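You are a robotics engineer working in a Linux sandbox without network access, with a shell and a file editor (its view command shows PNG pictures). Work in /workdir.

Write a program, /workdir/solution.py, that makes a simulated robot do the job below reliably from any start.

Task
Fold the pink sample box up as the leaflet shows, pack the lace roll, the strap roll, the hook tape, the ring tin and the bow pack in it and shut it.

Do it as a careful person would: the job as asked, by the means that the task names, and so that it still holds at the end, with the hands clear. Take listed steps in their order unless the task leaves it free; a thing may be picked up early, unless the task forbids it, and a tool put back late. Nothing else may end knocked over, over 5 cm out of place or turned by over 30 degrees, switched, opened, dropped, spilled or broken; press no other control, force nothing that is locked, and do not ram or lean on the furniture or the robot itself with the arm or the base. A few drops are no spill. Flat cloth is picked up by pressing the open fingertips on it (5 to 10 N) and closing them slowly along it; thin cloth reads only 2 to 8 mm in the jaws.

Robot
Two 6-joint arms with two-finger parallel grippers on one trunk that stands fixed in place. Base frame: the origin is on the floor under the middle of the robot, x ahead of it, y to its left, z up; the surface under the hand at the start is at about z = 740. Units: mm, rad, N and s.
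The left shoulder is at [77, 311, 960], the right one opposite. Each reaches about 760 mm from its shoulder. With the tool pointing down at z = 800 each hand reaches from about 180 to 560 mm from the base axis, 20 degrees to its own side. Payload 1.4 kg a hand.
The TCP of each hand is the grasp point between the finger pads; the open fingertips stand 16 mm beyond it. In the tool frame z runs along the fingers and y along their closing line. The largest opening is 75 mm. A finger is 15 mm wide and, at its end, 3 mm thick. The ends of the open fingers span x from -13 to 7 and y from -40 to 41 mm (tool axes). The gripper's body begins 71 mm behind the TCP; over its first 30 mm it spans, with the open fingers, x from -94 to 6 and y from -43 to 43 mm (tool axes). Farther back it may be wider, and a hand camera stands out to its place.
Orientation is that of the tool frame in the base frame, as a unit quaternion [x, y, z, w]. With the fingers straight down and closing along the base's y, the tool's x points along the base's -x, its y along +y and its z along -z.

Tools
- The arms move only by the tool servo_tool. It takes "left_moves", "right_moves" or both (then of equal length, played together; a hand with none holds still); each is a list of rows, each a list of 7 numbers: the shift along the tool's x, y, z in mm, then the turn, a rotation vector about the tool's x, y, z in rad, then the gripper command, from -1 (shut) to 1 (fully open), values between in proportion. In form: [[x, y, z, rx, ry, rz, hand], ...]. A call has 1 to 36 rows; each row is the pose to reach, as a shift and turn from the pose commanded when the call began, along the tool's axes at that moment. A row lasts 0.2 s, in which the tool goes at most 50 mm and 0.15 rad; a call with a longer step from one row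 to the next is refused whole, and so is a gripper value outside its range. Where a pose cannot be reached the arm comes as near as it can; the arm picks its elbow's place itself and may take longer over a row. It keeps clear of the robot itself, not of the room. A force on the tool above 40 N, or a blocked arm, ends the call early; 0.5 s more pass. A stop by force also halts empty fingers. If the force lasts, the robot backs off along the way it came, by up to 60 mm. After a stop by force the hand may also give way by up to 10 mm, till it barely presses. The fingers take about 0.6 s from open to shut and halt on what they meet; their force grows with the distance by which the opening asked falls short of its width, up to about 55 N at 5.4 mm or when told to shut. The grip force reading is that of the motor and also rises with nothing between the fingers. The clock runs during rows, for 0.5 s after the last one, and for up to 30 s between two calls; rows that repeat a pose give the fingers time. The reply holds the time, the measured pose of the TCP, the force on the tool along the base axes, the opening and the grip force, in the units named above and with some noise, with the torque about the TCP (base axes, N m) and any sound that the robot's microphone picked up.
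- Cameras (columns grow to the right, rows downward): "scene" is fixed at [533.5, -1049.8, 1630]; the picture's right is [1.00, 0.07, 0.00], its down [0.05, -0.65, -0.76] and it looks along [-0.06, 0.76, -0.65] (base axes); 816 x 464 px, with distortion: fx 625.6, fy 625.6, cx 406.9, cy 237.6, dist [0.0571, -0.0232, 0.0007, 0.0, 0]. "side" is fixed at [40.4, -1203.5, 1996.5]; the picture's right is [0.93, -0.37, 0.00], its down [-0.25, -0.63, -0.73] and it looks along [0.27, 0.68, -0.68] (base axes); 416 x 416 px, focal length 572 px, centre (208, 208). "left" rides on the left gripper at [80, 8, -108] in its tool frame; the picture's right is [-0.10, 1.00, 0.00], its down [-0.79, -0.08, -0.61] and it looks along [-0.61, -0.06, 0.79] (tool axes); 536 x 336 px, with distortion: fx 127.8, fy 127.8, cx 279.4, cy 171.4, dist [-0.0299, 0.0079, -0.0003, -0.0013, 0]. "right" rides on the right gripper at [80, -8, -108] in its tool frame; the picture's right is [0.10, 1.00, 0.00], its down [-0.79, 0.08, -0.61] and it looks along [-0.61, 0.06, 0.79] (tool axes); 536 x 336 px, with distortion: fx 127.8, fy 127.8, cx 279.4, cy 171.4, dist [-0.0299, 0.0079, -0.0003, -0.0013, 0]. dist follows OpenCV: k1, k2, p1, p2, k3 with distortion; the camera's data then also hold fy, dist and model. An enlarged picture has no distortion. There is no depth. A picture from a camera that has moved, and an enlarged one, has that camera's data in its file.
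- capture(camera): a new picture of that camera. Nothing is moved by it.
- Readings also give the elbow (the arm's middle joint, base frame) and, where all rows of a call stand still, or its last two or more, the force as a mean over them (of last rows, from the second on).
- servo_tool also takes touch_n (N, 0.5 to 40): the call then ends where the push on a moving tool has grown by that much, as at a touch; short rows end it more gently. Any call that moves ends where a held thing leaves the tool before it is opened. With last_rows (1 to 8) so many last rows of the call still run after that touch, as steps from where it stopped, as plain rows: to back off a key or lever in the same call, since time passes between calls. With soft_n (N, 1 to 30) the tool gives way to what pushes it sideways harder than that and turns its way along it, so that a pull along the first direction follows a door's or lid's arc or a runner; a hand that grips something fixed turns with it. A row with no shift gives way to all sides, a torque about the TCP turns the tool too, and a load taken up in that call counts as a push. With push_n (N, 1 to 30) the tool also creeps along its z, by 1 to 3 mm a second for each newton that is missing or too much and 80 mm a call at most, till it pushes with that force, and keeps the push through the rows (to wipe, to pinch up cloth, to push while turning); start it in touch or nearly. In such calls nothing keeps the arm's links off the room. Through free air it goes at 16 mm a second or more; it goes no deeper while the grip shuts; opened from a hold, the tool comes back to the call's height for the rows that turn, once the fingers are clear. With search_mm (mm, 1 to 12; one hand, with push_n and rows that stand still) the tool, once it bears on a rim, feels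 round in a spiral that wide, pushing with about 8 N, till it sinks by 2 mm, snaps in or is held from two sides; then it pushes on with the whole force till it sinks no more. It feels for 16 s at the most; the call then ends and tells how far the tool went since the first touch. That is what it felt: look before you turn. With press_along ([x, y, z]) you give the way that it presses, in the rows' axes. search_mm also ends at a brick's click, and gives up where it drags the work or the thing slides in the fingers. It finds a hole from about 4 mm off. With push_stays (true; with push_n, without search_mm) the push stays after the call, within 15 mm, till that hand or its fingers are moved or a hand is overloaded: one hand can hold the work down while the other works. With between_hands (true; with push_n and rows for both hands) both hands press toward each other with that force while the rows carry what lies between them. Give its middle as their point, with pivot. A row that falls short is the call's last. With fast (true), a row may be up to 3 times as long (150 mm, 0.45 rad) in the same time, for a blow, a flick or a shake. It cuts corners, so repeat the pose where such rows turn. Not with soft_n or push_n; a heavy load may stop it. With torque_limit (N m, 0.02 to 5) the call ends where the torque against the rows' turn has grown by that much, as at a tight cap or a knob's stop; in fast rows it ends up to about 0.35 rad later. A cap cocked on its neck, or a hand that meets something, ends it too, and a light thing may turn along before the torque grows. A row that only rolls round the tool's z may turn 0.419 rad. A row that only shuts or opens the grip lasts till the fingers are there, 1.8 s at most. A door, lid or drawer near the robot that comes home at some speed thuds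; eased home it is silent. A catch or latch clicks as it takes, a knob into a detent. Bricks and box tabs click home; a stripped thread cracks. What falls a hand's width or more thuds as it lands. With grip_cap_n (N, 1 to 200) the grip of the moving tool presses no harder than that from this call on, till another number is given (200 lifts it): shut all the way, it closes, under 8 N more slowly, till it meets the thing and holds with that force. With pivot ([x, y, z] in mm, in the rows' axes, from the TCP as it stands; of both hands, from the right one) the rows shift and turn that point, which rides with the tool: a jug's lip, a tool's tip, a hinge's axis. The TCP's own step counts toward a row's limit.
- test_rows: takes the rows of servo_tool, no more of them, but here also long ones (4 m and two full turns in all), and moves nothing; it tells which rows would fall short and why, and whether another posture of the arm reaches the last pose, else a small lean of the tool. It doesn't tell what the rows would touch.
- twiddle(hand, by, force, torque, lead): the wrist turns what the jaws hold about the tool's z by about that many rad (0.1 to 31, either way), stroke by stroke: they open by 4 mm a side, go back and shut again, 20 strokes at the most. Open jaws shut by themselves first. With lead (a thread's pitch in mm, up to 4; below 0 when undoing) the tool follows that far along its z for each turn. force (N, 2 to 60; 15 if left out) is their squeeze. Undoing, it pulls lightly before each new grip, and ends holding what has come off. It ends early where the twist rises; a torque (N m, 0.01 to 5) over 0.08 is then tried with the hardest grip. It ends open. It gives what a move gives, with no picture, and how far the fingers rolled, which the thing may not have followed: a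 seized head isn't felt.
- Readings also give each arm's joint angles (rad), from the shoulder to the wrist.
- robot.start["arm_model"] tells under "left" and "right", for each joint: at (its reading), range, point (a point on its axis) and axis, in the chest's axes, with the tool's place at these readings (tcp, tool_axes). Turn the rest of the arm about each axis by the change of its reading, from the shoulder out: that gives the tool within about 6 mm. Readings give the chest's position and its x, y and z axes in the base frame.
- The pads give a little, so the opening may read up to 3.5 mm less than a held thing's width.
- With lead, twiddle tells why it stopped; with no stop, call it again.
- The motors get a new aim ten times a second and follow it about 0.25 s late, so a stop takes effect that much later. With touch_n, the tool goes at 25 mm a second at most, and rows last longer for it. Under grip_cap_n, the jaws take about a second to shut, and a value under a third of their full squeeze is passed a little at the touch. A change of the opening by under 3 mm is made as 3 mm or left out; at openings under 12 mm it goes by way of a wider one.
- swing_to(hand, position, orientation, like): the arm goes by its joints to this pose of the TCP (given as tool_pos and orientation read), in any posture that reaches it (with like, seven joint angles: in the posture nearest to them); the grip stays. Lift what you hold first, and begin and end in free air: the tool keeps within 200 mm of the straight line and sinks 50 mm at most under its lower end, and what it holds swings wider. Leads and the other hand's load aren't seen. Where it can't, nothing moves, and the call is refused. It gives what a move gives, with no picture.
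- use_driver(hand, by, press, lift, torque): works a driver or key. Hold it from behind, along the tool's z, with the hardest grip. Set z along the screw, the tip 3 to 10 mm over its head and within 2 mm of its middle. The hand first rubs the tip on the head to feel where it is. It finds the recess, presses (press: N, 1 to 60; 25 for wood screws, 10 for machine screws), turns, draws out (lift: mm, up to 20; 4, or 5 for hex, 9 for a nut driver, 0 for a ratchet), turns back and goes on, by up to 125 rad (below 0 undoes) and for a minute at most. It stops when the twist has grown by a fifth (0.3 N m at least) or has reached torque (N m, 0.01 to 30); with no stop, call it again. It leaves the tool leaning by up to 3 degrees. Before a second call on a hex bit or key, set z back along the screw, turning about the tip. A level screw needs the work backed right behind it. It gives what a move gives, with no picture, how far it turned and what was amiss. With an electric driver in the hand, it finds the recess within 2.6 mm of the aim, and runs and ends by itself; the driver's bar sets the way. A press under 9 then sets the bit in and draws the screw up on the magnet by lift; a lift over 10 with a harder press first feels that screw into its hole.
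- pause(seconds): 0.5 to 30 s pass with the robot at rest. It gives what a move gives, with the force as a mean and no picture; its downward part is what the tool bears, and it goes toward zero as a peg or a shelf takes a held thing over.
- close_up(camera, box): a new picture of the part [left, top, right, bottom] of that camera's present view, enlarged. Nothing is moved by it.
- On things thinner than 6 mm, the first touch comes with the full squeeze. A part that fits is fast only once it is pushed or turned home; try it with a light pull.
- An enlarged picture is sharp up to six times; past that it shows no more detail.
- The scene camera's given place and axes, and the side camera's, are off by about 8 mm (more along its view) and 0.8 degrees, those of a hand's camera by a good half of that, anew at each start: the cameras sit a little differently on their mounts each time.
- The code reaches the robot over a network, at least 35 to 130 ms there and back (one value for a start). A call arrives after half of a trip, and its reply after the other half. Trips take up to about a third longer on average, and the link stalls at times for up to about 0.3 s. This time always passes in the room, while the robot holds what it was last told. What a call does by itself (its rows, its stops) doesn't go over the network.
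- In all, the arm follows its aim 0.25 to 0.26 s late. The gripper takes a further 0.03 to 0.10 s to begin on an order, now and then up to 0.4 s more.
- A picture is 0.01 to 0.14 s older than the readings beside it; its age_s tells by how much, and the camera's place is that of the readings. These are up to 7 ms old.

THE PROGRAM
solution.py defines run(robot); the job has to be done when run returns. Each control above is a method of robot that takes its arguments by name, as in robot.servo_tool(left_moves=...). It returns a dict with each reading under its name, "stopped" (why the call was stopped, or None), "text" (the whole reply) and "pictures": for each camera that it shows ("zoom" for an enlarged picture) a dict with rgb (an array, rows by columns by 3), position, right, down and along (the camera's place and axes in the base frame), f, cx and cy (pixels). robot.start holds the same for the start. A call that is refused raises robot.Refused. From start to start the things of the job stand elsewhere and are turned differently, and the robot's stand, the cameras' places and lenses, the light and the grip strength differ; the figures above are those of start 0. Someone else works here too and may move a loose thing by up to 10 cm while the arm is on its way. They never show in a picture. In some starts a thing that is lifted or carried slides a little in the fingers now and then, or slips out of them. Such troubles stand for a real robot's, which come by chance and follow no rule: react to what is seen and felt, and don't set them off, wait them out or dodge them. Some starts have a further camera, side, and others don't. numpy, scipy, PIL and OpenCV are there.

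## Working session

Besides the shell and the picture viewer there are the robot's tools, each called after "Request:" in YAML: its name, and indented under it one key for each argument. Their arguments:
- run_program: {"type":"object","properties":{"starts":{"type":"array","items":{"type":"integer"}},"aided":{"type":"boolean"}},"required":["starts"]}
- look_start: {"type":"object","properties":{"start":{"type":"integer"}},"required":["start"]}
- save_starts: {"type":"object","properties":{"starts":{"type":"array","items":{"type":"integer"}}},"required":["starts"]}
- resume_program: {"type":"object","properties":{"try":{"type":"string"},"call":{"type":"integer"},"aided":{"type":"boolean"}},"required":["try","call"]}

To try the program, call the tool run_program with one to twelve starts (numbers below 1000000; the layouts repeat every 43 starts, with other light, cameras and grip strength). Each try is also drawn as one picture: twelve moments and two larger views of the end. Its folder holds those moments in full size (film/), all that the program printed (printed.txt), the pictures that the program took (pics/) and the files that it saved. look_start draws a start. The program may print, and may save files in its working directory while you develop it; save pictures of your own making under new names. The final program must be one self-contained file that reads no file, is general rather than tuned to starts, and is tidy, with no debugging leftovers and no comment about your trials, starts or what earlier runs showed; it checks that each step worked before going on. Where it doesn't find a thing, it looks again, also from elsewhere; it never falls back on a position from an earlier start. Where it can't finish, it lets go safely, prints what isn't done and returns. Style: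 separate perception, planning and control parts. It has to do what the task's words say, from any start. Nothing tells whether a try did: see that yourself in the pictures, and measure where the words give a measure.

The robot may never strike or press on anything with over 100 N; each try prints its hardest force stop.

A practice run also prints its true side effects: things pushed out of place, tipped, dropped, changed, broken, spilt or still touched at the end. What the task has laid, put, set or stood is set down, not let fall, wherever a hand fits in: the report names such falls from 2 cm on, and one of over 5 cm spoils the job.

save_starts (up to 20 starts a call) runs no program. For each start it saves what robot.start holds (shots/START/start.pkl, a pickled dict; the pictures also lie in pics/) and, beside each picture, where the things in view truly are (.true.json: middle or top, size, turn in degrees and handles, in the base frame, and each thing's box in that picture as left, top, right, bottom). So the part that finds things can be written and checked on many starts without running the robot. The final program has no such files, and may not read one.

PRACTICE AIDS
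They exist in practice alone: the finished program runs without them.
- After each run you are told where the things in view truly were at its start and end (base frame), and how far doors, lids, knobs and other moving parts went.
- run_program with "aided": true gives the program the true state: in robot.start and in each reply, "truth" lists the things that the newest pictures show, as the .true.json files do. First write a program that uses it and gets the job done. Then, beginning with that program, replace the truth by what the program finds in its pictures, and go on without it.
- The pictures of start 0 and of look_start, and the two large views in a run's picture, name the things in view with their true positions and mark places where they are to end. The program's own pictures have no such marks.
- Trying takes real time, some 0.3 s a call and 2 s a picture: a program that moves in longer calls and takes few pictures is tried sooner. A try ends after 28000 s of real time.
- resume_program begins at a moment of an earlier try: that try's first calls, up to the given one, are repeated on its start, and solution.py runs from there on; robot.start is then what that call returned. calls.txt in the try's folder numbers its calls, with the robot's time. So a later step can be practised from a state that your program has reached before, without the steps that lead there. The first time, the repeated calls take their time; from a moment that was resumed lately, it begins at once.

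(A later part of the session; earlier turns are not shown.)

```bash
cd /workdir && cat w/lg.py w/sh.py w/peeps.py w/practice.py | head -200; ls runs/082_start2 runs/082_start2/film
```

```text
"""lg.py run [start|all] [from] [to] : compact log"""
import sys,glob,re
run=int(sys.argv[1]); st=sys.argv[2] if len(sys.argv)>2 and sys.argv[2]!='all' else '*'
lo=int(sys.argv[3]) if len(sys.argv)>3 else 0; hi=int(sys.argv[4]) if len(sys.argv)>4 else 1e9
for d in sorted(glob.glob('/workdir/runs/%03d_start%s'%(run,st))):
    print('#####',d.split('/')[-1]); out=''
    for l in open(d+'/log.txt'):
        head,_,t=l.rstrip().partition(' '); n=int(head.split('/')[0]); t=t.strip()
        if not lo<=n<=hi or re.match(r'blank . True|== state|room',t): continue
        if t.startswith('see'):
            m=re.match(r'see (.) (BAD)? ?(\S+) \((.*?)\) (.*?) ?\| ?(?:err \[(.*?)\] (\S+) (.*?))? ?\S+s$',t)
            if not m: out+=' ?'+t; continue
            e=[float(x) for x in (m[6] or '0 0 0').split()]; big=[w for w in (m[8] or '').split() if abs(int(w.split(':')[1]))>4]
            q=m[3].split('/')
            out+=' {%s%s%s%s%s}'%('BAD ' if m[2] else '',m[5],' E%.0f,%.0f,%s'%(e[0],e[1],m[7]) if max(map(abs,e[:2]))>4.5 or abs(float(m[7] or 0))>1.8 else '',' !'+','.join(big) if big else '',' q'+m[3] if float(q[0])<0.78 or float(q[2])>0.12 else '')
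        elif t.startswith('stroke'): out+=' '+t.replace('stroke ','').replace(' None','').replace('dip ','d').replace(' sq ','s').replace(' peak ','p').replace('true ','=')+';'
        elif t.startswith('spot'): out+=' ['+re.sub(r'\s+',' ',t[5:])+']'
        elif t.startswith('NOTE') and 'heard' in t: out+=' <'+re.sub(r"NOTE|heard|[\[\]']|:",'',t).strip()[:60]+'>'
        else:
            t=re.sub(r'name=|side=|Straddle|\.0\b','',t).replace('lean=','L').replace('along=','A').replace('turn=','T').replace('tilt=','t').replace('spot=','')
            out+='\n%d %s'%(n,re.sub(r'\s+',' ',t)[:170])
    print(out.replace(' {}','.'))
    p=open(d+'/printed.txt').read()
    if 'Traceback' in p: print(p[p.index('Traceback'):][-900:])
"""sh.py run:start:n ... : overlay of the tracker's result (green) and the fit with true folds (blue)"""
exec(open('/workdir/w/rp.py').read())
LOG['offline']=True; ns['say']=lambda *a:None
ims=[];labels=[];cache={}
for a in sys.argv[1:]:
    run,st,n=map(int,a.split(':'))
    if (run,st) not in cache: cache={(run,st):Replay(run,st)}
    R=cache[run,st]; i=R.index(n); x=R.shots[i]; v=R.view(i); e=R.eyes; e.track(v,x.get('drift',6)); t=true_carton(); g=e.fit
    f=Fit(v.without(e.room.things),t,np.r_[[2*DEG]*3,[8]*3,[0.3]*len(NAMES)],v.tool[:3,3]).refine()
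    ims.append(overlay(v,[g.carton,f.carton],1.4)); labels.append('%s fit %.0f/%.2f/%.2f true %.0f/%.2f/%.2f'%(a,g.score,g.share,g.stray,f.score,f.share,f.stray))
    print(labels[-1], [(short(k),round(g.carton.folds[k]),round(t.folds[k]),int(g.support[j])) for j,k in enumerate(NAMES) if abs(g.carton.folds[k]-t.folds[k])>4])
sheet(ims,2,labels)

def peep(a, tag, names):
    """Cheap: some true folds, the tip by the readings, the felt force."""
    LOG['job'].rig.call('close_up', camera=a.side, box=[100, 0, 436, 200])
    t = true_carton(); T = LOG['truth']
    if not t: return
    P = inverse(t.place)
    say('    ', tag, a.side[0], (apply(P @ a.true(), a.aim.tip) + [0, 81.6, 0]).round(), 'w%.1f/%.0f' % (a.width, a.squeeze),
        ' '.join('%s=%.0f%s' % (short(k), T[k]['now'], '' if k in LOG['fresh'] else '?') for k in names), t.place[:2, 3].round(), round(yaw_of(t.place) / DEG))
@wrap(Skills, 'seat_tabs')
def _(old, self, roll, carton):
    peep(roll.arm, 'rolled', RollOver.PANELS); old(self, roll, carton); peep(roll.arm, 'seated', RollOver.PANELS[:3])
LIDS = 'back wall', 'lid', 'lid flap', 'left lid wing', 'right lid wing'
@wrap(Skills, 'back_up')
def _(old, self, chock, carton):
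    peep(self.rig.other(chock.arm), 'over', LIDS); old(self, chock, carton)
@wrap(Skills, 'lead_flap')
def _(old, self, tuck, *a):
    settle = Rig.settle
    def spy(rig, arm, tolerance): settle(rig, arm, tolerance); peep(arm, 'lead', LIDS[:3])
    Rig.settle = spy
    try: r = old(self, tuck, *a)
    finally: Rig.settle = settle
    peep(tuck.arm, 'pressed %s' % r, LIDS); return r

# ---- practice scaffolding (logging only) ----
import pickle, time, base64, zlib, traceback
np.set_printoptions(precision=1, suppress=True, linewidth=200)
def short(k): return ''.join(w[0] for w in k.split()) if ' ' in k else k
ARMKEYS = 'adrift mount offsets flex eye cast bias commanded wanted passed play load opening goal reading q width'.split()
def state_of(job):
    e = job.eyes; r = job.room
    return copy.deepcopy(dict(arms=[{**{k: getattr(a, k) for k in ARMKEYS if hasattr(a, k)}, 'aim_': vars(a.aim)} for a in job.arms],
        cams=[{k: v for k, v in vars(e.cameras[a]).items() if k != 'arm'} for a in job.arms],
        carton=e.carton and (e.carton.place, e.carton.folds), spreads=e.spreads, outcomes=e.outcomes, clicks=job.rig.clicks,
        room={k: v for k, v in vars(r).items() if k not in ('things', 'rivals')}, things=[(t.place, t.packed) for t in r.things], n=LOG['n'], time=LOG['time'], gauge=LOG['gauge']))
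def restore(job, s):
    e = job.eyes; s = copy.deepcopy(s)
    for a, d, c in zip(job.arms, s['arms'], s['cams']):
        aim = d.pop('aim_'); vars(a).update(d); a.aim = Aim(None); vars(a.aim).update(aim); vars(e.cameras[a]).update(c, arm=a)
    e.carton = s['carton'] and Carton(*s['carton']); e.spreads, e.outcomes, job.rig.clicks = s['spreads'], s['outcomes'], s['clicks']
    vars(job.room).update(s['room']); LOG['gauge'] = s.get('gauge', np.eye(4))
    for t, (p, k) in zip(job.room.things, s['things']): t.place, t.packed, t.seen = p, k, p is not None
LOG = dict(moves=[], n=0, truth={}, fresh=[], shots=[], states={}, job=None, time=0, old={}, gauge=np.eye(4))
def say(*a):
    if LOG.get('offline') or a[0] in ('FINISHED', 'FAILED'): print('%d/%ds' % (LOG['n'], LOG['time']), *a, flush=True)
    if not LOG.get('offline'): print('%d/%ds' % (LOG['n'], LOG['time']), *a, file=open('log.txt', 'a'), flush=True)
def flush():
    if LOG.get('offline'): return
    pickle.dump(dict(shots=LOG['shots'], states=LOG['states'], kin=[vars(a.kin) for a in LOG['job'].arms]), open('log.pkl', 'wb'))
def true_carton():
    T = LOG['truth']; b = T.get('pink sample box')
    return b and Carton(LOG['gauge'] @ level(*b['centre'][:2], 740, b['yaw'] * DEG), {k: t['now'] for k, t in T.items() if 'now' in t})
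def wrap(cls, name):
    def deco(f):
        old = getattr(cls, name); setattr(cls, name, lambda *a, **k: f(old, *a, **k))
    return deco
@wrap(Rig, 'call')
def _(old, self, name, **k):
    r = old(self, name, **k); LOG['n'] += 1; LOG['time'] = r.get('time_s', LOG['time'])
    if name == 'close_up':
        LOG['reply'] = r; LOG['fresh'] = [t['name'].replace('pink sample box ', '') for t in r.get('truth', [])]
        for t in r.get('truth', []): LOG['truth'][t['name'].replace('pink sample box ', '')] = t
    else:
        extra = [l for l in r['text'].split('\n') if not l.startswith(('left_', 'right_', 'time_s', 'chest', 'stops so', 'left joints', 'right joints'))]
        if extra: say('NOTE', extra)
    return r
@wrap(Eyes, 'shoot')
def _(old, self, arm, points=None, box=None):
    v = old(self, arm, points, box)
    if not LOG.get('offline'):
        p = dict(LOG['reply']['pictures']['zoom']); p['rgb'] = cv2.imencode('.png', p['rgb'])[1]
        LOG['shots'].append(dict(n=LOG['n'], side=arm.side, picture=p, state=state_of(LOG['job']), truth=dict(LOG['truth']), fresh=LOG['fresh'], doing=LOG['job'].doing))
        v.shot = LOG['shots'][-1]
    return v
def errors(c):
    t = true_carton()
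    if not t: return ''
    bad = ' '.join('%s:%+.0f' % (short(k), c.folds[k] - t.folds[k]) for k in NAMES if k in LOG['fresh'] and abs(c.folds[k] - t.folds[k]) > 1.6)
    return 'err %s %.1f %s' % (c.place[:3, 3] - t.place[:3, 3], wrapped(yaw_of(c.place) - yaw_of(t.place)) / DEG, bad)
@wrap(Eyes, 'track')
def _(old, self, view, drift):
    t0 = time.process_time(); ok = old(self, view, drift); f = self.fit; c = f.carton
    if hasattr(view, 'shot'): view.shot['drift'] = drift
    ch = ' '.join('%s=%.0f' % (short(k), v) for k, v in c.folds.items() if abs(v - LOG['old'].get(k, 0)) > 2.5)
    if ok: LOG['old'] = {k: v if abs(v - LOG['old'].get(k, 0)) > 2.5 else LOG['old'].get(k, 0) for k, v in c.folds.items()}
    say(' see', view.arm.side[0], '' if ok else 'BAD', '%.2f/%d/%.2f' % (f.share, f.support.sum(), f.stray), '(%d %d %d)' % (*c.place[:2, 3], yaw_of(c.place) / DEG), ch, '|', errors(c), '%.1fs' % (time.process_time() - t0))
    return ok
@wrap(Eyes, 'sight_blank')
def _(old, self, view):
    ok = old(self, view)
    if hasattr(view, 'shot'): view.shot['blank'] = True
    if ok and true_carton(): LOG['gauge'] = self.carton.place @ inverse(true_carton().place) @ LOG['gauge']
    say(' blank', view.arm.side[0], ok, ('miss %.1f' % self.calibration.miss[-1], len(self.calibration.sightings), len(self.calibration.places), str(self.carton.place[:3, 3])) if ok else '')
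    return ok
def thing_error(t):
    T = LOG['truth'].get(t.name)
    if t.place is None or not T: return '%s -' % t.name
    return '%s %s%s%s' % (t.name.split()[0], t.place[:2, 3] - apply(LOG['gauge'], T['centre'])[:2], '' if t.is_round else ' %.0f' % ((yaw_of(t.place) / DEG - T['yaw'] + 90) % 180 - 90), ' TILT %s' % T['tilt'] if T['tilt'] else '')
@wrap(Eyes, 'find_things')
def _(old, self, views, reach=None):
    things = [t for t in self.room.things if not t.seen]; m = old(self, views, reach); say(' things', '; '.join(thing_error(t) + ' %.2f' % t.score for t in things)); return m
@wrap(Eyes, 'find_room')
def _(old, self, views):
    ok = old(self, views); r = self.room; say(' room', ok, r.near_edge, np.array(r.ends), r.leaflet_foot, np.array(r.leaflet_span), [a.cast.round(2).tolist() for a in self.rig.arms]); return ok
@wrap(Eyes, 'spot')
def _(old, self, view, thing, reach=None):
    s, p = old(self, view, thing, reach)
    if reach and reach < 50:
        t = copy.copy(thing); t.place = p; say(' spot %.2f' % s, thing_error(t), 'moved', p[:2, 3] - thing.place[:2, 3])
        if hasattr(view, 'shot'): view.shot['spot'] = thing.name, reach
    return s, p
def describe(m):
    d = dict(vars(m)); d = {**(vars(d['grip']) if 'grip' in d else {}), **d}
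    return '%s(%s %s)' % (type(m).__name__, m.arm.side[0], ' '.join('%s=%s' % (k, d[k]) for k in ('name', 'side', 'lean', 'along', 'spot', 'turn', 'tilt', 'first', 'follow') if k in d))
for _name in 'raise_panel crease bend_back draw drag fold_ear lock_front crease_lid stand_lid shut_lid transfer'.split():
    @wrap(Skills, _name)
    def _(old, self, *a, _name=_name):
        say('>>', _name, ' '.join(describe(m) if hasattr(m, 'arm') else str(m) for m in a), 'cost %.1f' % LOG.get('cost', -1),
            *((a[0].place[:2, 3].round(), '->', a[1].place[:2, 3].round(), apply(inverse(self.carton.place), a[1].place[:3, 3])[:2].round()) if _name == 'transfer' else ()))
        try: return old(self, *a)
        except Trouble as t:
            say('TROUBLE', str(t)[:100]); [say('      ', m[2]) for m in LOG['moves'][-3:]]; raise
        finally: flush()
@wrap(Planner, 'meet')
def _(old, self, *a):
    r = old(self, *a); LOG['cost'] = r[0]; return r
@wrap(Planner, 'grasps')
def _(old, self, *a):
    r = old(self, *a); LOG['cost'] = r[0]; return r
@wrap(Planner, 'best_place')
def _(old, self, carton, *a):
    t0 = time.process_time(); cost = LOG.get('cost', -1); p, things = old(self, carton, *a)
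    say('best_place from cost %.1f:' % cost, None if p is None else 'stay' if p is carton.place else (p[:2, 3], round(yaw_of(p) / DEG)), [t.name for t in things or []], '%.0fs' % (time.process_time() - t0)); return p, things
@wrap(Planner, 'route')
def _(old, self, arm, *a):
    way, cost = old(self, arm, *a)
    if cost > 2.5: say('route', arm.side, 'cost %.1f' % cost)
    return way, cost
@wrap(Skills, 'stroke')
def _(old, self, grip, dip, squeeze, peak):
    n = LOG['n']; r = old(self, grip, dip, squeeze, peak)
    say('  stroke dip %d sq %.0f peak %.0f' % (dip, squeeze, peak), r, ' '.join(w for k, w, _ in LOG['moves'] if k > n and not w.startswith('7') ), 'true %.0f' % grip.rest(true_carton()) if true_carton() else '')
    return r
@wrap(Rig, 'move')
def _(old, self, paths, **k):
    try: return old(self, paths, **k)
    finally:
        for a in paths:
            P = inverse(LOG['job'].skills.carton.place)
            LOG['moves'] = LOG['moves'][-15:] + [(LOG['n'], '%.1f/%.0f' % (a.width, a.squeeze), '%d %s tip %s aim %s F %s ask %.0f w %.1f/%.0f' % (
                LOG['n'], a.side[0], apply(P @ a.true(), a.aim.tip).round(), apply(P @ a.aim.tool, a.aim.tip).round(), (P[:3, :3] @ a.force).round(), a.opening, a.width, a.squeeze))]
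def mark(job):
    LOG['states'][LOG['n']] = state_of(job); say('== state:', job.doing)
@wrap(Job, 'arrange')
def _(old, self, *a):
    mark(self); return old(self, *a)
@wrap(Job, 'pack')
def _(old, self, thing, *a):
    if not thing.packed: self.doing = thing.name + str(a); mark(self)
    return old(self, thing, *a)
class Stop(Exception): pass
RESUME = []
def main(job): job.run()
runs/082_start2:
calls.txt
film
film.png
log.pkl
log.txt
pics
printed.txt
solution.py

runs/082_start2/film:
00_0s.png
01_38s.png
02_62s.png
03_103s.png
04_130s.png
05_187s.png
06_236s.png
07_327s.png
08_405s.png
09_555s.png
10_650s.png
11_733s.png
```

```bash
cd /workdir && grep -n "^1[7-9][0-9]/\|^2[0-4][0-9]/" runs/082_start2/log.txt | cut -c1-200 | head -40; sed -n '175,240p' runs/082_start2/calls.txt | cut -c1-160 | head -70
```

```text
46:171/307s  see l  1.00/176/0.00 (394 7 43) ls=85 lfe=-6 lbe=-5 | err [ 1.5 -0.1  0.3] 0.4  0.3s
47:174/311s  see l  0.94/157/0.00 (394 6 43)  | err [ 2.  -0.2 -0.1] 0.3  0.7s
48:174/311s == state: bending up the right side
49:174/311s >> raise_panel Straddle(l name=right side side=1 lean=0 along=-56) 55 128 cost 0.3
50:177/318s  see l  0.95/146/0.00 (391 6 43)  | err [-1.3 -0.8 -0.3] 0.3  0.1s
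51:189/337s  see l  1.00/100/0.00 (390 5 44) rs=20 | err [-1.2 -0.6  0.2] 0.5  0.2s
52:189/337s   stroke dip 3 sq 15 peak 128 None 66.9/12 52.6/0 true 19
53:200/355s  see l  1.00/134/0.00 (387 0 44) rs=34 | err [-1.5 -0.4 -0.3] 0.5  0.3s
54:200/355s   stroke dip 2 sq 15 peak 128 reached 67.8/9 51.2/7 21.0/0 true 34
55:212/376s  see l  1.00/116/0.00 (368 -9 44) rs=20 | err [-0.7  0.4  0. ] 0.1  0.2s
56:212/376s   stroke dip 2 sq 15 peak 140 reached 41.4/0 21.6/0 21.3/0 true 19
57:222/391s  see l  0.99/133/0.00 (370 -6 44) rs=18 | err [-2.4 -0.9  0.2] -0.1  0.2s
58:222/391s   stroke dip 2 sq 15 peak 152 skidded 50.7/0 true 18
59:232/405s  see l  0.97/132/0.00 (374 -3 44)  | err [-2.2 -1.4  0.1] 0.3  0.7s
60:232/405s   stroke dip 2 sq 14 peak 152 skidded 50.4/0 true 18
61:238/413s  see l  0.98/228/0.00 (372 -1 45)  | err [-4.   0.4  0.4] 0.6  0.5s
62:238/413s == state: bending up the right side
63:238/413s >> raise_panel Straddle(l name=right side side=1 lean=0 along=-28.0) 55 128 cost -0.0
64:242/420s  see l  0.99/153/0.00 (375 -3 44)  | err [-1.6 -1.4  0.2] 0.4  0.1s
175 316.9 s servo_tool
176 318.1 s pause
177 318.3 s close_up
178 319.8 s servo_tool
179 321.1 s servo_tool
180 322.4 s servo_tool
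181 323.7 s servo_tool
182 324.9 s servo_tool
183 327.4 s servo_tool
184 329.0 s servo_tool
185 331.6 s servo_tool
186 333.1 s servo_tool
187 335.9 s servo_tool
188 337.1 s pause
189 337.3 s close_up
190 338.7 s servo_tool
191 340.0 s servo_tool
192 341.2 s servo_tool
193 343.7 s servo_tool
194 345.4 s servo_tool
195 347.8 s servo_tool
196 350.4 s servo_tool
197 351.8 s servo_tool
198 354.7 s servo_tool
199 355.9 s pause
200 356.1 s close_up
201 357.6 s servo_tool
202 358.8 s servo_tool
203 360.1 s servo_tool
204 361.4 s servo_tool
205 363.8 s servo_tool
206 366.2 s servo_tool
207 368.9 s servo_tool
208 370.8 s servo_tool
209 372.8 s servo_tool
210 375.6 s servo_tool
211 376.9 s pause
212 377.0 s close_up
213 378.7 s servo_tool
214 380.0 s servo_tool
215 381.2 s servo_tool
216 382.5 s servo_tool
217 384.8 s servo_tool
218 386.5 s servo_tool
219 387.8 s servo_tool
220 389.8 s servo_tool
221 391.0 s pause
222 391.2 s close_up
223 392.7 s servo_tool
224 394.0 s servo_tool
225 395.2 s servo_tool
226 396.5 s servo_tool
227 398.7 s servo_tool
228 400.4 s servo_tool
229 401.7 s servo_tool
230 403.8 s servo_tool
231 405.0 s pause
232 405.2 s close_up
233 406.7 s servo_tool
234 407.7 s servo_tool
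235 408.7 s servo_tool
236 412.6 s servo_tool
237 413.8 s pause
238 414.0 s close_up
239 415.5 s servo_tool
240 419.3 s servo_tool
```

View /workdir/runs/082_start2/film.png

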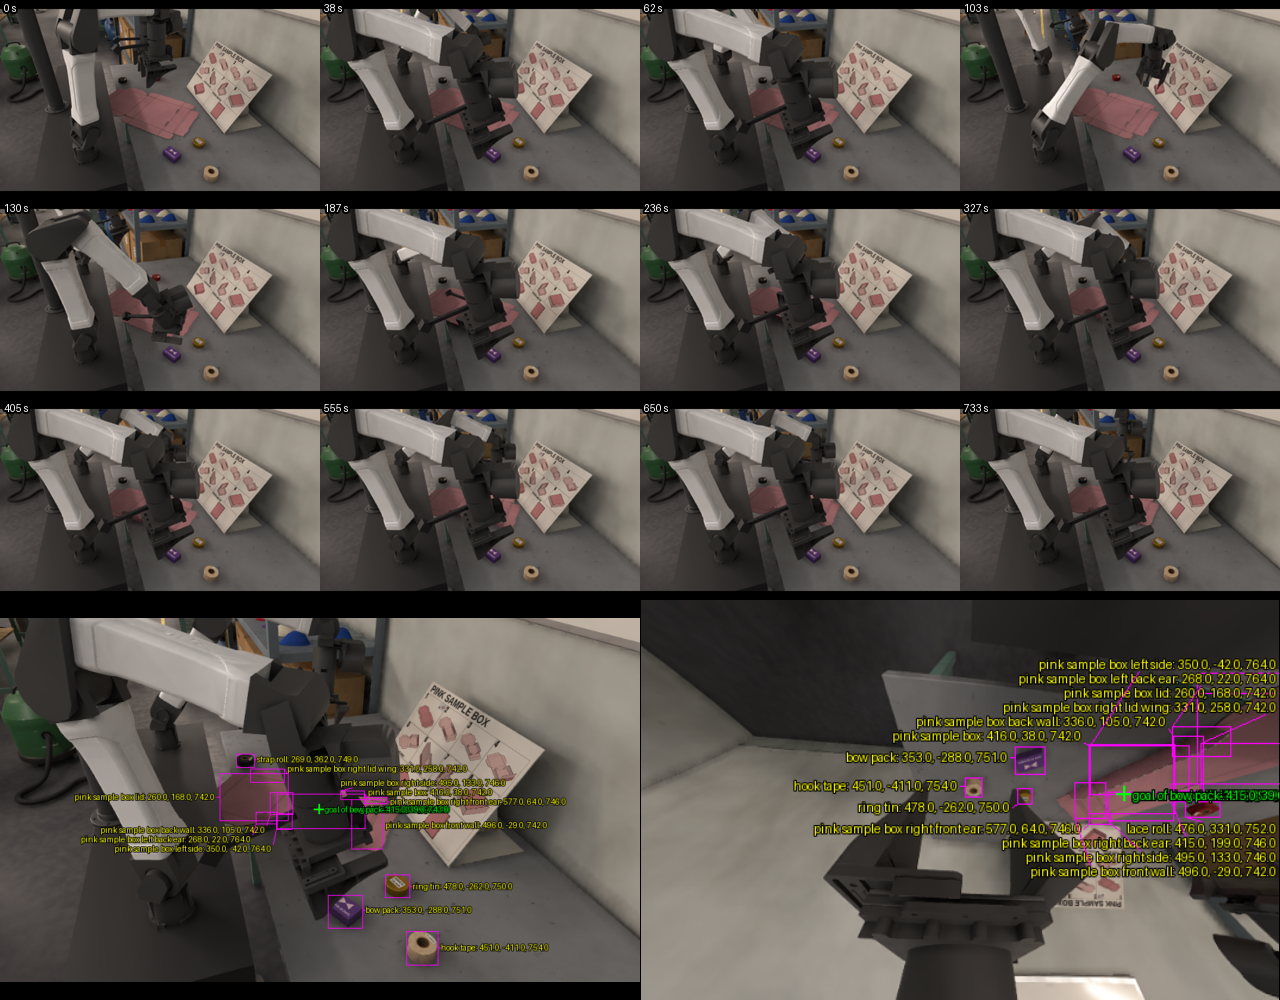

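```bash
cd /workdir && OMP_NUM_THREADS=1 python3 w/sh.py 82:2:177 82:2:200 82:2:212 82:2:222 && cat n/d_control.py
```

```text
82:2:177 fit 91/0.95/0.00 true 92/0.95/0.00 []
82:2:200 fit 85/1.00/0.00 true 87/1.00/0.00 []
82:2:212 fit 67/1.00/0.00 true 74/1.00/0.00 []
82:2:222 fit 85/0.99/0.00 true 84/1.00/0.00 []

# ---------------------------------------------------------------------------
# Control: soft arms brought to true poses, with set forces
# ---------------------------------------------------------------------------

SMALL_TURNS = Rotation.from_rotvec(sorted(itertools.product(np.linspace(-0.3, 0.3, 17), repeat=3), key=np.linalg.norm)[:2500]).as_matrix()


class Aim:
    """A true tool pose; the force that the point `tip` is to exert there; the opening to ask for."""

    def __init__(self, tool, width=None, force=None, tip=TIP):
        self.tool, self.width, self.tip = tool, width, np.asarray(tip, float)
        self.force = np.zeros(3) if force is None else force


def aim_tip(axes, point, width=None, force=None, tip=TIP):
    return Aim(pose(axes, point - axes @ tip), width, force, tip)


def shifted_aim(aim, shift):
    return Aim(shifted(aim.tool, shift), aim.width, None, aim.tip)


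class Arm:
    def __init__(self, side, start):
        self.side, self.sign = side, 1 if side == "left" else -1
        self.kin = Kinematics(start, side)
        self.mount, self.offsets, self.flex = np.eye(4), np.zeros(6), LINK_FLEX.copy()
        self.eye, self.cast = np.eye(4), np.zeros(2)        # its camera's misplacement and colour cast
        self.bias = np.zeros(6)
        self.read(start)
        self.resync()
        self.opening, self.adrift = min(75.0, self.width), False

    def read(self, reply):
        key = self.side + "_"
        if key + "tool_pos" in reply:
            self.reading = pose(Rotation.from_quat(reply[key + "orientation"]).as_matrix(), reply[key + "tool_pos"])
            self.q = self.kin.solve(self.reading)[0]
            self.force = np.array(reply.get(key + "mean force", reply[key + "ft_force"]))
            self.width, self.squeeze = reply[key + "width"], reply[key + "finger_force"]

    def resync(self):
        """Take the measured pose for the commanded one, as the robot does (to within some mm) at a stop."""
        self.commanded, self.wanted, self.passed = self.reading.copy(), self.q.copy(), self.q.copy()
        self.load, self.play = np.zeros(6), np.zeros(6)
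        self.aim = Aim(self.true())

    def pose_at(self, q, load=0):
        """Where the tool truly is at these joint readings."""
        return self.mount @ self.kin.forward(q + self.offsets + self.flex * (self.kin.gravity(q) - load))

    def true(self):
        return self.pose_at(self.q, self.load)

    def tip(self):
        """Where the point that was aimed last truly is."""
        return apply(self.true(), self.aim.tip)

    def joints(self, tool):
        """The joint readings at which the tool truly has this pose, and their margin."""
        q, margin = self.kin.solve(inverse(self.mount) @ tool)
        q = q - self.offsets
        q = q - self.flex * self.kin.gravity(q)
        return q, np.minimum(margin, self.kin.margin(q))

    def nearest(self, aim):
        """The joints for an aim. At the end of the arm's reach the tool is turned about its tip, as little as will do."""
        q, margin = self.joints(aim.tool)
        if margin > 0.015:
            return q
        tools = np.tile(aim.tool, (len(SMALL_TURNS), 1, 1))
        tools[:, :3, :3] = SMALL_TURNS @ aim.tool[:3, :3]
        tools[:, :3, 3] = apply(aim.tool, aim.tip) - tools[:, :3, :3] @ aim.tip
        q, margin = self.joints(tools)
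        if margin.max() <= 0.015:
            raise Trouble("the %s arm does not reach so far" % self.side)
        return q[np.argmax(margin > 0.015)]

    def pushing(self, q, tip, force):
        """The joints to command so that the tip exerts a force at these joints, and the torques of that force."""
        T, points, axes = self.kin.chain(q)
        torques = np.sum(np.cross(axes, carry(T, tip)[..., None, :] - points) * force[..., None, :], -1) / 1000
        return q + torques * (1 / STIFFNESS + self.flex), torques

    def row(self, q, opening):
        """The row for these joints, led through the backlash, and the pose that it commands."""
        self.play = np.clip(self.play + 2 * (q - self.passed), -BACKLASH, BACKLASH)
        self.passed = q
        T = self.kin.forward(q + self.play)
        step = inverse(self.commanded) @ T
        return [*map(float, step[:3, 3]), *map(float, rotvec(step[:3, :3])), float(np.clip(opening / 37.5 - 1, -1, 1))], T


class Rig:
    """Both arms of the robot."""

    def __init__(self, robot):
        self.robot = robot
        self.arms = Arm("left", robot.start), Arm("right", robot.start)
        self.clicks, self.restless = 0, False

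    def other(self, arm):
        return self.arms[arm is self.arms[0]]

    def call(self, name, **arguments):
        reply, before = getattr(self.robot, name)(**arguments), np.array([arm.q for arm in self.arms])
        for arm in self.arms:
            arm.read(reply)
        self.restless = np.abs([arm.q for arm in self.arms] - before).max() > 0.008
        self.clicks += sum(line.count("click") for line in reply["text"].splitlines() if line.startswith("heard"))
        return reply

    def move(self, paths, step=30, turn=0.12, hold=0, swing=False, **options):
        """Lead arms through aims, straight or (swing) by their joints."""
        step, turn = min(step, 38), min(turn, 0.125)
        tracks = {arm: [(arm.wanted, arm.opening)] for arm in paths}
        for aims in zip(*paths.values()):
            legs = {}
            for arm, aim in zip(paths, aims):
                start, opening = tracks[arm][-1]
                end = start
                if aim.tool is not None:
                    arm.goal = arm.nearest(aim)
                    end, arm.load = arm.pushing(arm.goal, aim.tip, aim.force)
                    end, arm.aim = arm.kin.within(end + arm.bias, 0.008), aim
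                legs[arm] = start, end, opening if aim.width is None else aim.width
            count = max(self.rows_needed(arm, *legs[arm][:2], step, turn, swing) for arm in paths)
            for arm, (start, end, opening) in legs.items():
                tracks[arm] += [(q, opening) for q in self.leg(arm, start, end, count, swing)]
        tracks = {arm: track[1:] + track[-1:] * hold for arm, track in tracks.items()}
        for first in range(0, len(next(iter(tracks.values()))), 36):
            rows = {arm: [arm.row(*point) for point in track[first:first + 36]] for arm, track in tracks.items()}
            reply = self.call("servo_tool", **{arm.side + "_moves": [r[0] for r in rows[arm]] for arm in paths}, **options)
            for arm in paths:
                arm.commanded = rows[arm][-1][1]
                arm.wanted, arm.opening = tracks[arm][first + len(rows[arm]) - 1]
            if reply["stopped"] or "out of reach" in reply["text"]:
                reason = reply["stopped"] or "out of reach"
                for arm in paths:
                    arm.adrift = True
                    if reply["stopped"]:
                        arm.resync()
                raise (Slip if "left the tool" in reason else Trouble)("a move fell short: " + reason)

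    @staticmethod
    def leg(arm, start, end, count, swing):
        shares = np.arange(1, count) / count
        if swing:
            return [start + t * (end - start) for t in shares] + [end]
        A, B = arm.kin.forward(start), arm.kin.forward(end)
        return [arm.kin.within(arm.kin.solve(between(A, B, t))[0], 0.006) for t in shares] + [end]

    def rows_needed(self, arm, start, end, step, turn, swing):
        probes = 6 if swing else 1
        poses = [arm.kin.forward(q) for q in [start] + self.leg(arm, start, end, probes, swing)]
        strides = [inverse(A) @ B for A, B in zip(poses, poses[1:])]
        need = max(max(length(D[:3, 3]) / step, length(rotvec(D[:3, :3])) / turn) for D in strides)
        return max(1, int(np.ceil(need * probes)))

    def anchor(self, arm):
        """In free air, after a move that fell short: have the robot and the arm's model agree on the commanded pose again."""
        if arm.adrift:
            arm.adrift, target = False, arm.reading.copy()
            try:
                self.call("swing_to", hand=arm.side, position=target[:3, 3].tolist(), like=np.insert(arm.q, 2, 0).tolist(),
                          orientation=Rotation.from_matrix(target[:3, :3]).as_quat().tolist())
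            except self.robot.Refused:
                target = arm.reading.copy()
            arm.resync()
            arm.commanded = target

    def settle(self, arm, tolerance=0.8):
        """In free air, or against something that yields: trim the command until the tool rests on its aim."""
        for _ in range(3):
            miss = inverse(arm.aim.tool) @ arm.true()
            if length(miss[:3, 3]) + 50 * length(rotvec(miss[:3, :3])) < tolerance:
                return
            arm.bias = np.clip(arm.bias + 0.7 * (arm.goal - arm.q), -0.04, 0.04)
            self.move({arm: [Aim(arm.aim.tool, None, arm.aim.force, arm.aim.tip)]}, hold=2)

    def knead(self, arm, aims, **options):
        """A move in which the card may come off a finger, which the robot takes for a loss and stops at."""
        for _ in range(3):
            with contextlib.suppress(Slip):
                return self.move({arm: aims}, **options)
            aims = aims[-1:]

    def grip(self, arm, width, hold=0, **options):
        self.move({arm: [Aim(None, width)]}, hold=hold, **options)

    def shift(self, arm, vector, **options):
        """Take the force off the tool, then move it without turning."""
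        shares = (0, 1) if arm.aim.force.any() else (1,)
        self.move({arm: [Aim(shifted(arm.aim.tool, share * vector), tip=arm.aim.tip) for share in shares]}, **options)

    def unload(self, arm):
        """Take the force off a tool, wherever it has got to."""
        arm.bias[:] = 0
        self.move({arm: [Aim(arm.true(), tip=arm.aim.tip)]}, step=14, hold=1)

    def wait(self, seconds):
        self.call("pause", seconds=seconds)

    def come_to_rest(self):
        for _ in range(4):
            if self.restless:
                self.wait(0.6)
```

View /workdir/w/m.png

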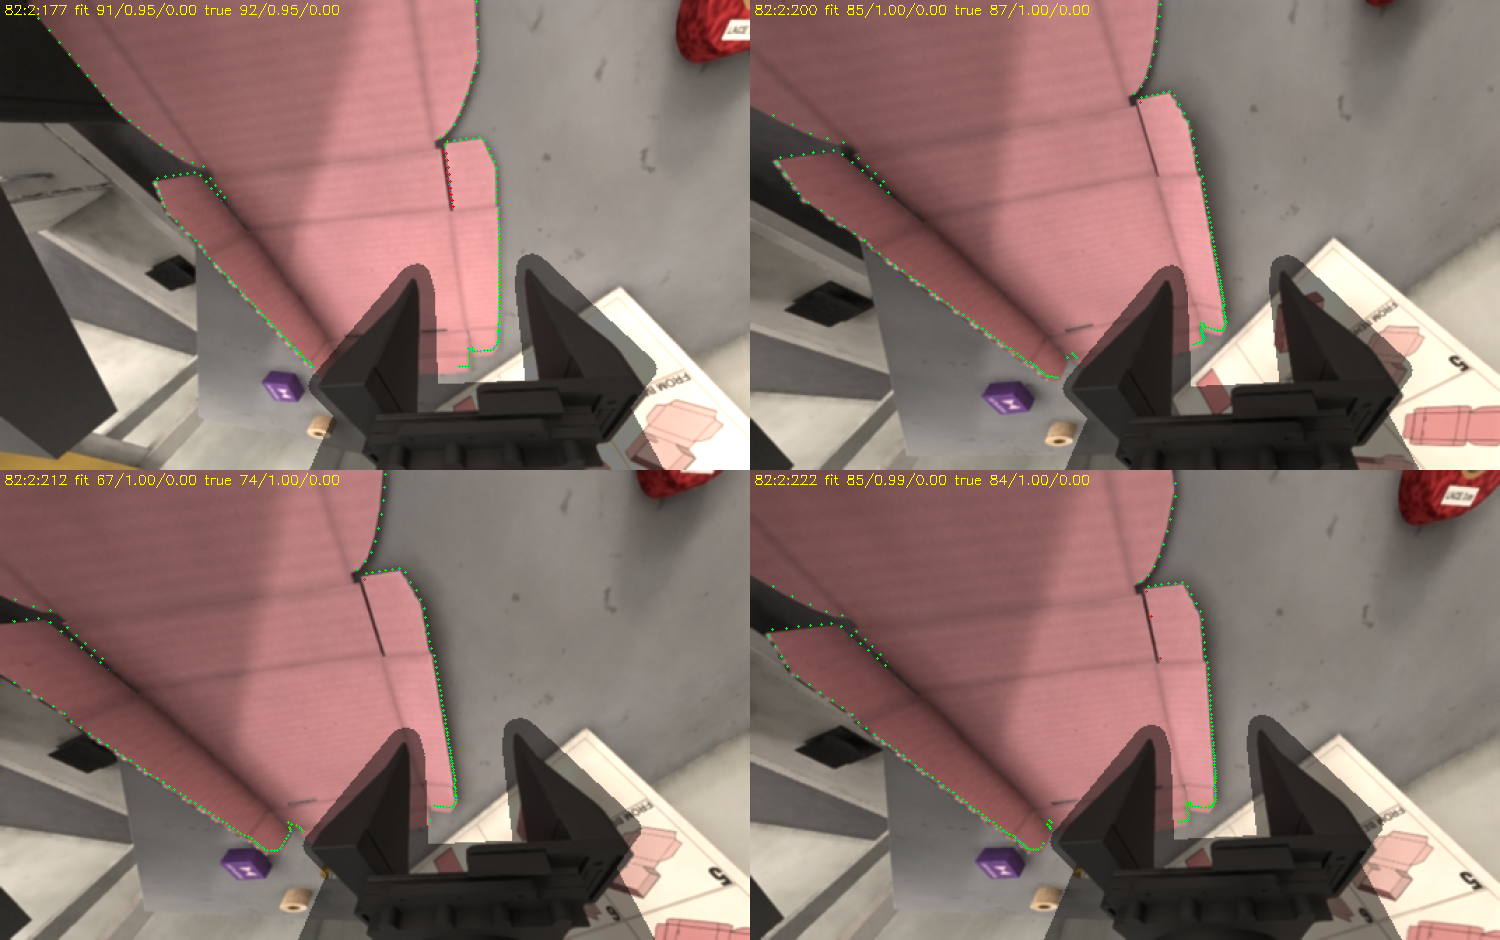

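```bash
cd /workdir && cat w/mk.py w/snap.py w/z5.py w/from_lock.py; sed -n '200,240p' w/practice.py; cat w/mont.py | head -30
```

```text
"""mk.py [final] | [extra.py] [run:start:call] : build solution.py"""
import sys,glob,pickle,zlib,base64
parts=''.join(open(f).read() for f in sorted(glob.glob('/workdir/n/*.py')))
if sys.argv[1:]!=['final']:
    parts+=open('/workdir/w/practice.py').read()
    for a in sys.argv[1:]:
        if ':' in a:
            r,st,n=map(int,a.split(':')); s=pickle.load(open('/workdir/runs/%03d_start%d/log.pkl'%(r,st),'rb'))['states'][n]
            parts+='RESUME.append(%r)\n'%base64.b64encode(zlib.compress(pickle.dumps(s)))
        else: parts+=open(a).read()
open('/workdir/solution.py','w').write(parts)

def snap(tag, half=70, at=(0, -90, 30)):
    """True folds, and a picture from the scene camera."""
    rig = LOG['job'].rig
    cam = LOG.setdefault('scene', None) or rig.call('capture', camera='scene')['pictures']['scene']; LOG['scene'] = cam
    c = apply(LOG['job'].carton.place, at) - np.array(cam['position'])
    u = cam['cx'] + cam['f'] * (c @ np.array(cam['right'])) / (c @ np.array(cam['along'])); v = cam['cy'] + cam['f'] * (c @ np.array(cam['down'])) / (c @ np.array(cam['along']))
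    r = rig.call('close_up', camera='scene', box=[int(u - half), int(v - half * 0.6), int(u + half), int(v + half * 0.6)])
    t = true_carton(); P = inverse(t.place); out = []
    for a in LOG.get('watch', []):
        out += [a.side[0], apply(P @ a.true(), a.aim.tip).round() + [0, 82, 0], 'aim', (apply(P @ a.aim.tool, a.aim.tip).round() + [0, 82, 0])[1:], 'w%.0f/%.0f' % (a.width, a.squeeze), 'F', (P[:3, :3] @ felt(a))[1:]]
    old = LOG.setdefault('snapped', {}); now = {k: round(t.folds[k]) for k in NAMES}; now['box'] = (*t.place[:2, 3].round().astype(int).tolist(), round(yaw_of(t.place) / DEG))
    say(tag, *out, ' '.join('%s=%s' % (short(k), v) for k, v in now.items() if old.get(k, 0) != v)); old.update(now)
def felt(a):
    T, points, axes = a.kin.chain(a.q); J = np.cross(axes, carry(T, a.aim.tip) - points) / 1000
    tau = (a.wanted - a.q) * STIFFNESS; w = np.array([1, 1, 1, 2, 2, 2.0])
    return np.linalg.lstsq(J * w[:, None], tau * w, rcond=None)[0]
def probe(a, tag=''):
    """The tip by the readings and by the hand's camera against the true carton; the felt force; the true folds."""
    e = LOG['job'].eyes; v = e.shoot(a, edge_points(e.carton)); t = true_carton(); P = inverse(t.place)
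    f = Fit(v.without(e.room.things), t, np.r_[[2 * DEG] * 3, [8] * 3, [0.3] * len(NAMES)], v.tool[:3, 3]).refine()
    show = lambda p: (p + [0, 81.6, 0])[1:].round().astype(int)
    old = LOG.setdefault('snapped', {}); now = {k: round(t.folds[k]) for k in NAMES}; now['box'] = (*t.place[:2, 3].round().astype(int).tolist(), round(yaw_of(t.place) / DEG))
    say(tag, 'aim', show(apply(P @ a.aim.tool, a.aim.tip)), 'read', show(apply(P @ a.true(), a.aim.tip)), 'cam', show(apply(inverse(f.carton.place) @ v.tool, a.aim.tip)), 'F', (P[:3, :3] @ felt(a))[1:],
        'w%.0f/%.0f' % (a.width, a.squeeze), ' '.join('%s=%s' % (short(k), v) for k, v in now.items() if old.get(k, 0) != v)); old.update(now)

def main(job): job.perform(job.lid_steps()[-1:])
@wrap(Skills, 'shut_lid')
def _(old, self, push, tuck):
    LOG['watch'] = [push.arm, tuck.arm]; move = Rig.move; LOG['began'] = 0
    def spy(rig, paths, **k):
        try: move(rig, paths, **k)
        finally:
            if (push.arm.aim.force.any() or LOG.get('began')) and not k.get('swing'): LOG['began'] = 1; snap('   ', 90, (0, 0, 60))
    Rig.move = spy
    try: old(self, push, tuck)
    finally: Rig.move = move
    snap('end', 90, (0, 0, 60)); self.rig.wait(20); snap('later', 90, (0, 0, 60)); raise Stop
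def main(job):
    if job.carton.folds['front wall'] < 80: job.perform(job.front_steps()[-2:])
    job.side_steps = job.front_steps = list
    if job.carton.folds['back wall'] > 8: job.wing_steps = list
    job.fold_and_pack()
import cv2, numpy as np, sys
def mont(files, cols, out, scale=1.0, labels=None):
    ims=[cv2.imread(f) if isinstance(f,str) else f for f in files]
    ims=[cv2.resize(i,None,fx=scale,fy=scale,interpolation=cv2.INTER_AREA) if scale!=1 else i.copy() for i in ims]
    h=max(i.shape[0] for i in ims); w=max(i.shape[1] for i in ims)
    rows=(len(ims)+cols-1)//cols
    M=np.zeros((rows*h,cols*w,3),np.uint8)
    for k,i in enumerate(ims):
        if labels: cv2.putText(i,str(labels[k]),(4,16),cv2.FONT_HERSHEY_SIMPLEX,0.55,(0,255,255),1,cv2.LINE_AA)
        M[(k//cols)*h:(k//cols)*h+i.shape[0],(k%cols)*w:(k%cols)*w+i.shape[1]]=i
    cv2.imwrite(out,M)
if __name__=='__main__':
    mont(sys.argv[4:],int(sys.argv[2]),sys.argv[1],float(sys.argv[3]),[f.split('/')[-1] for f in sys.argv[4:]])
```

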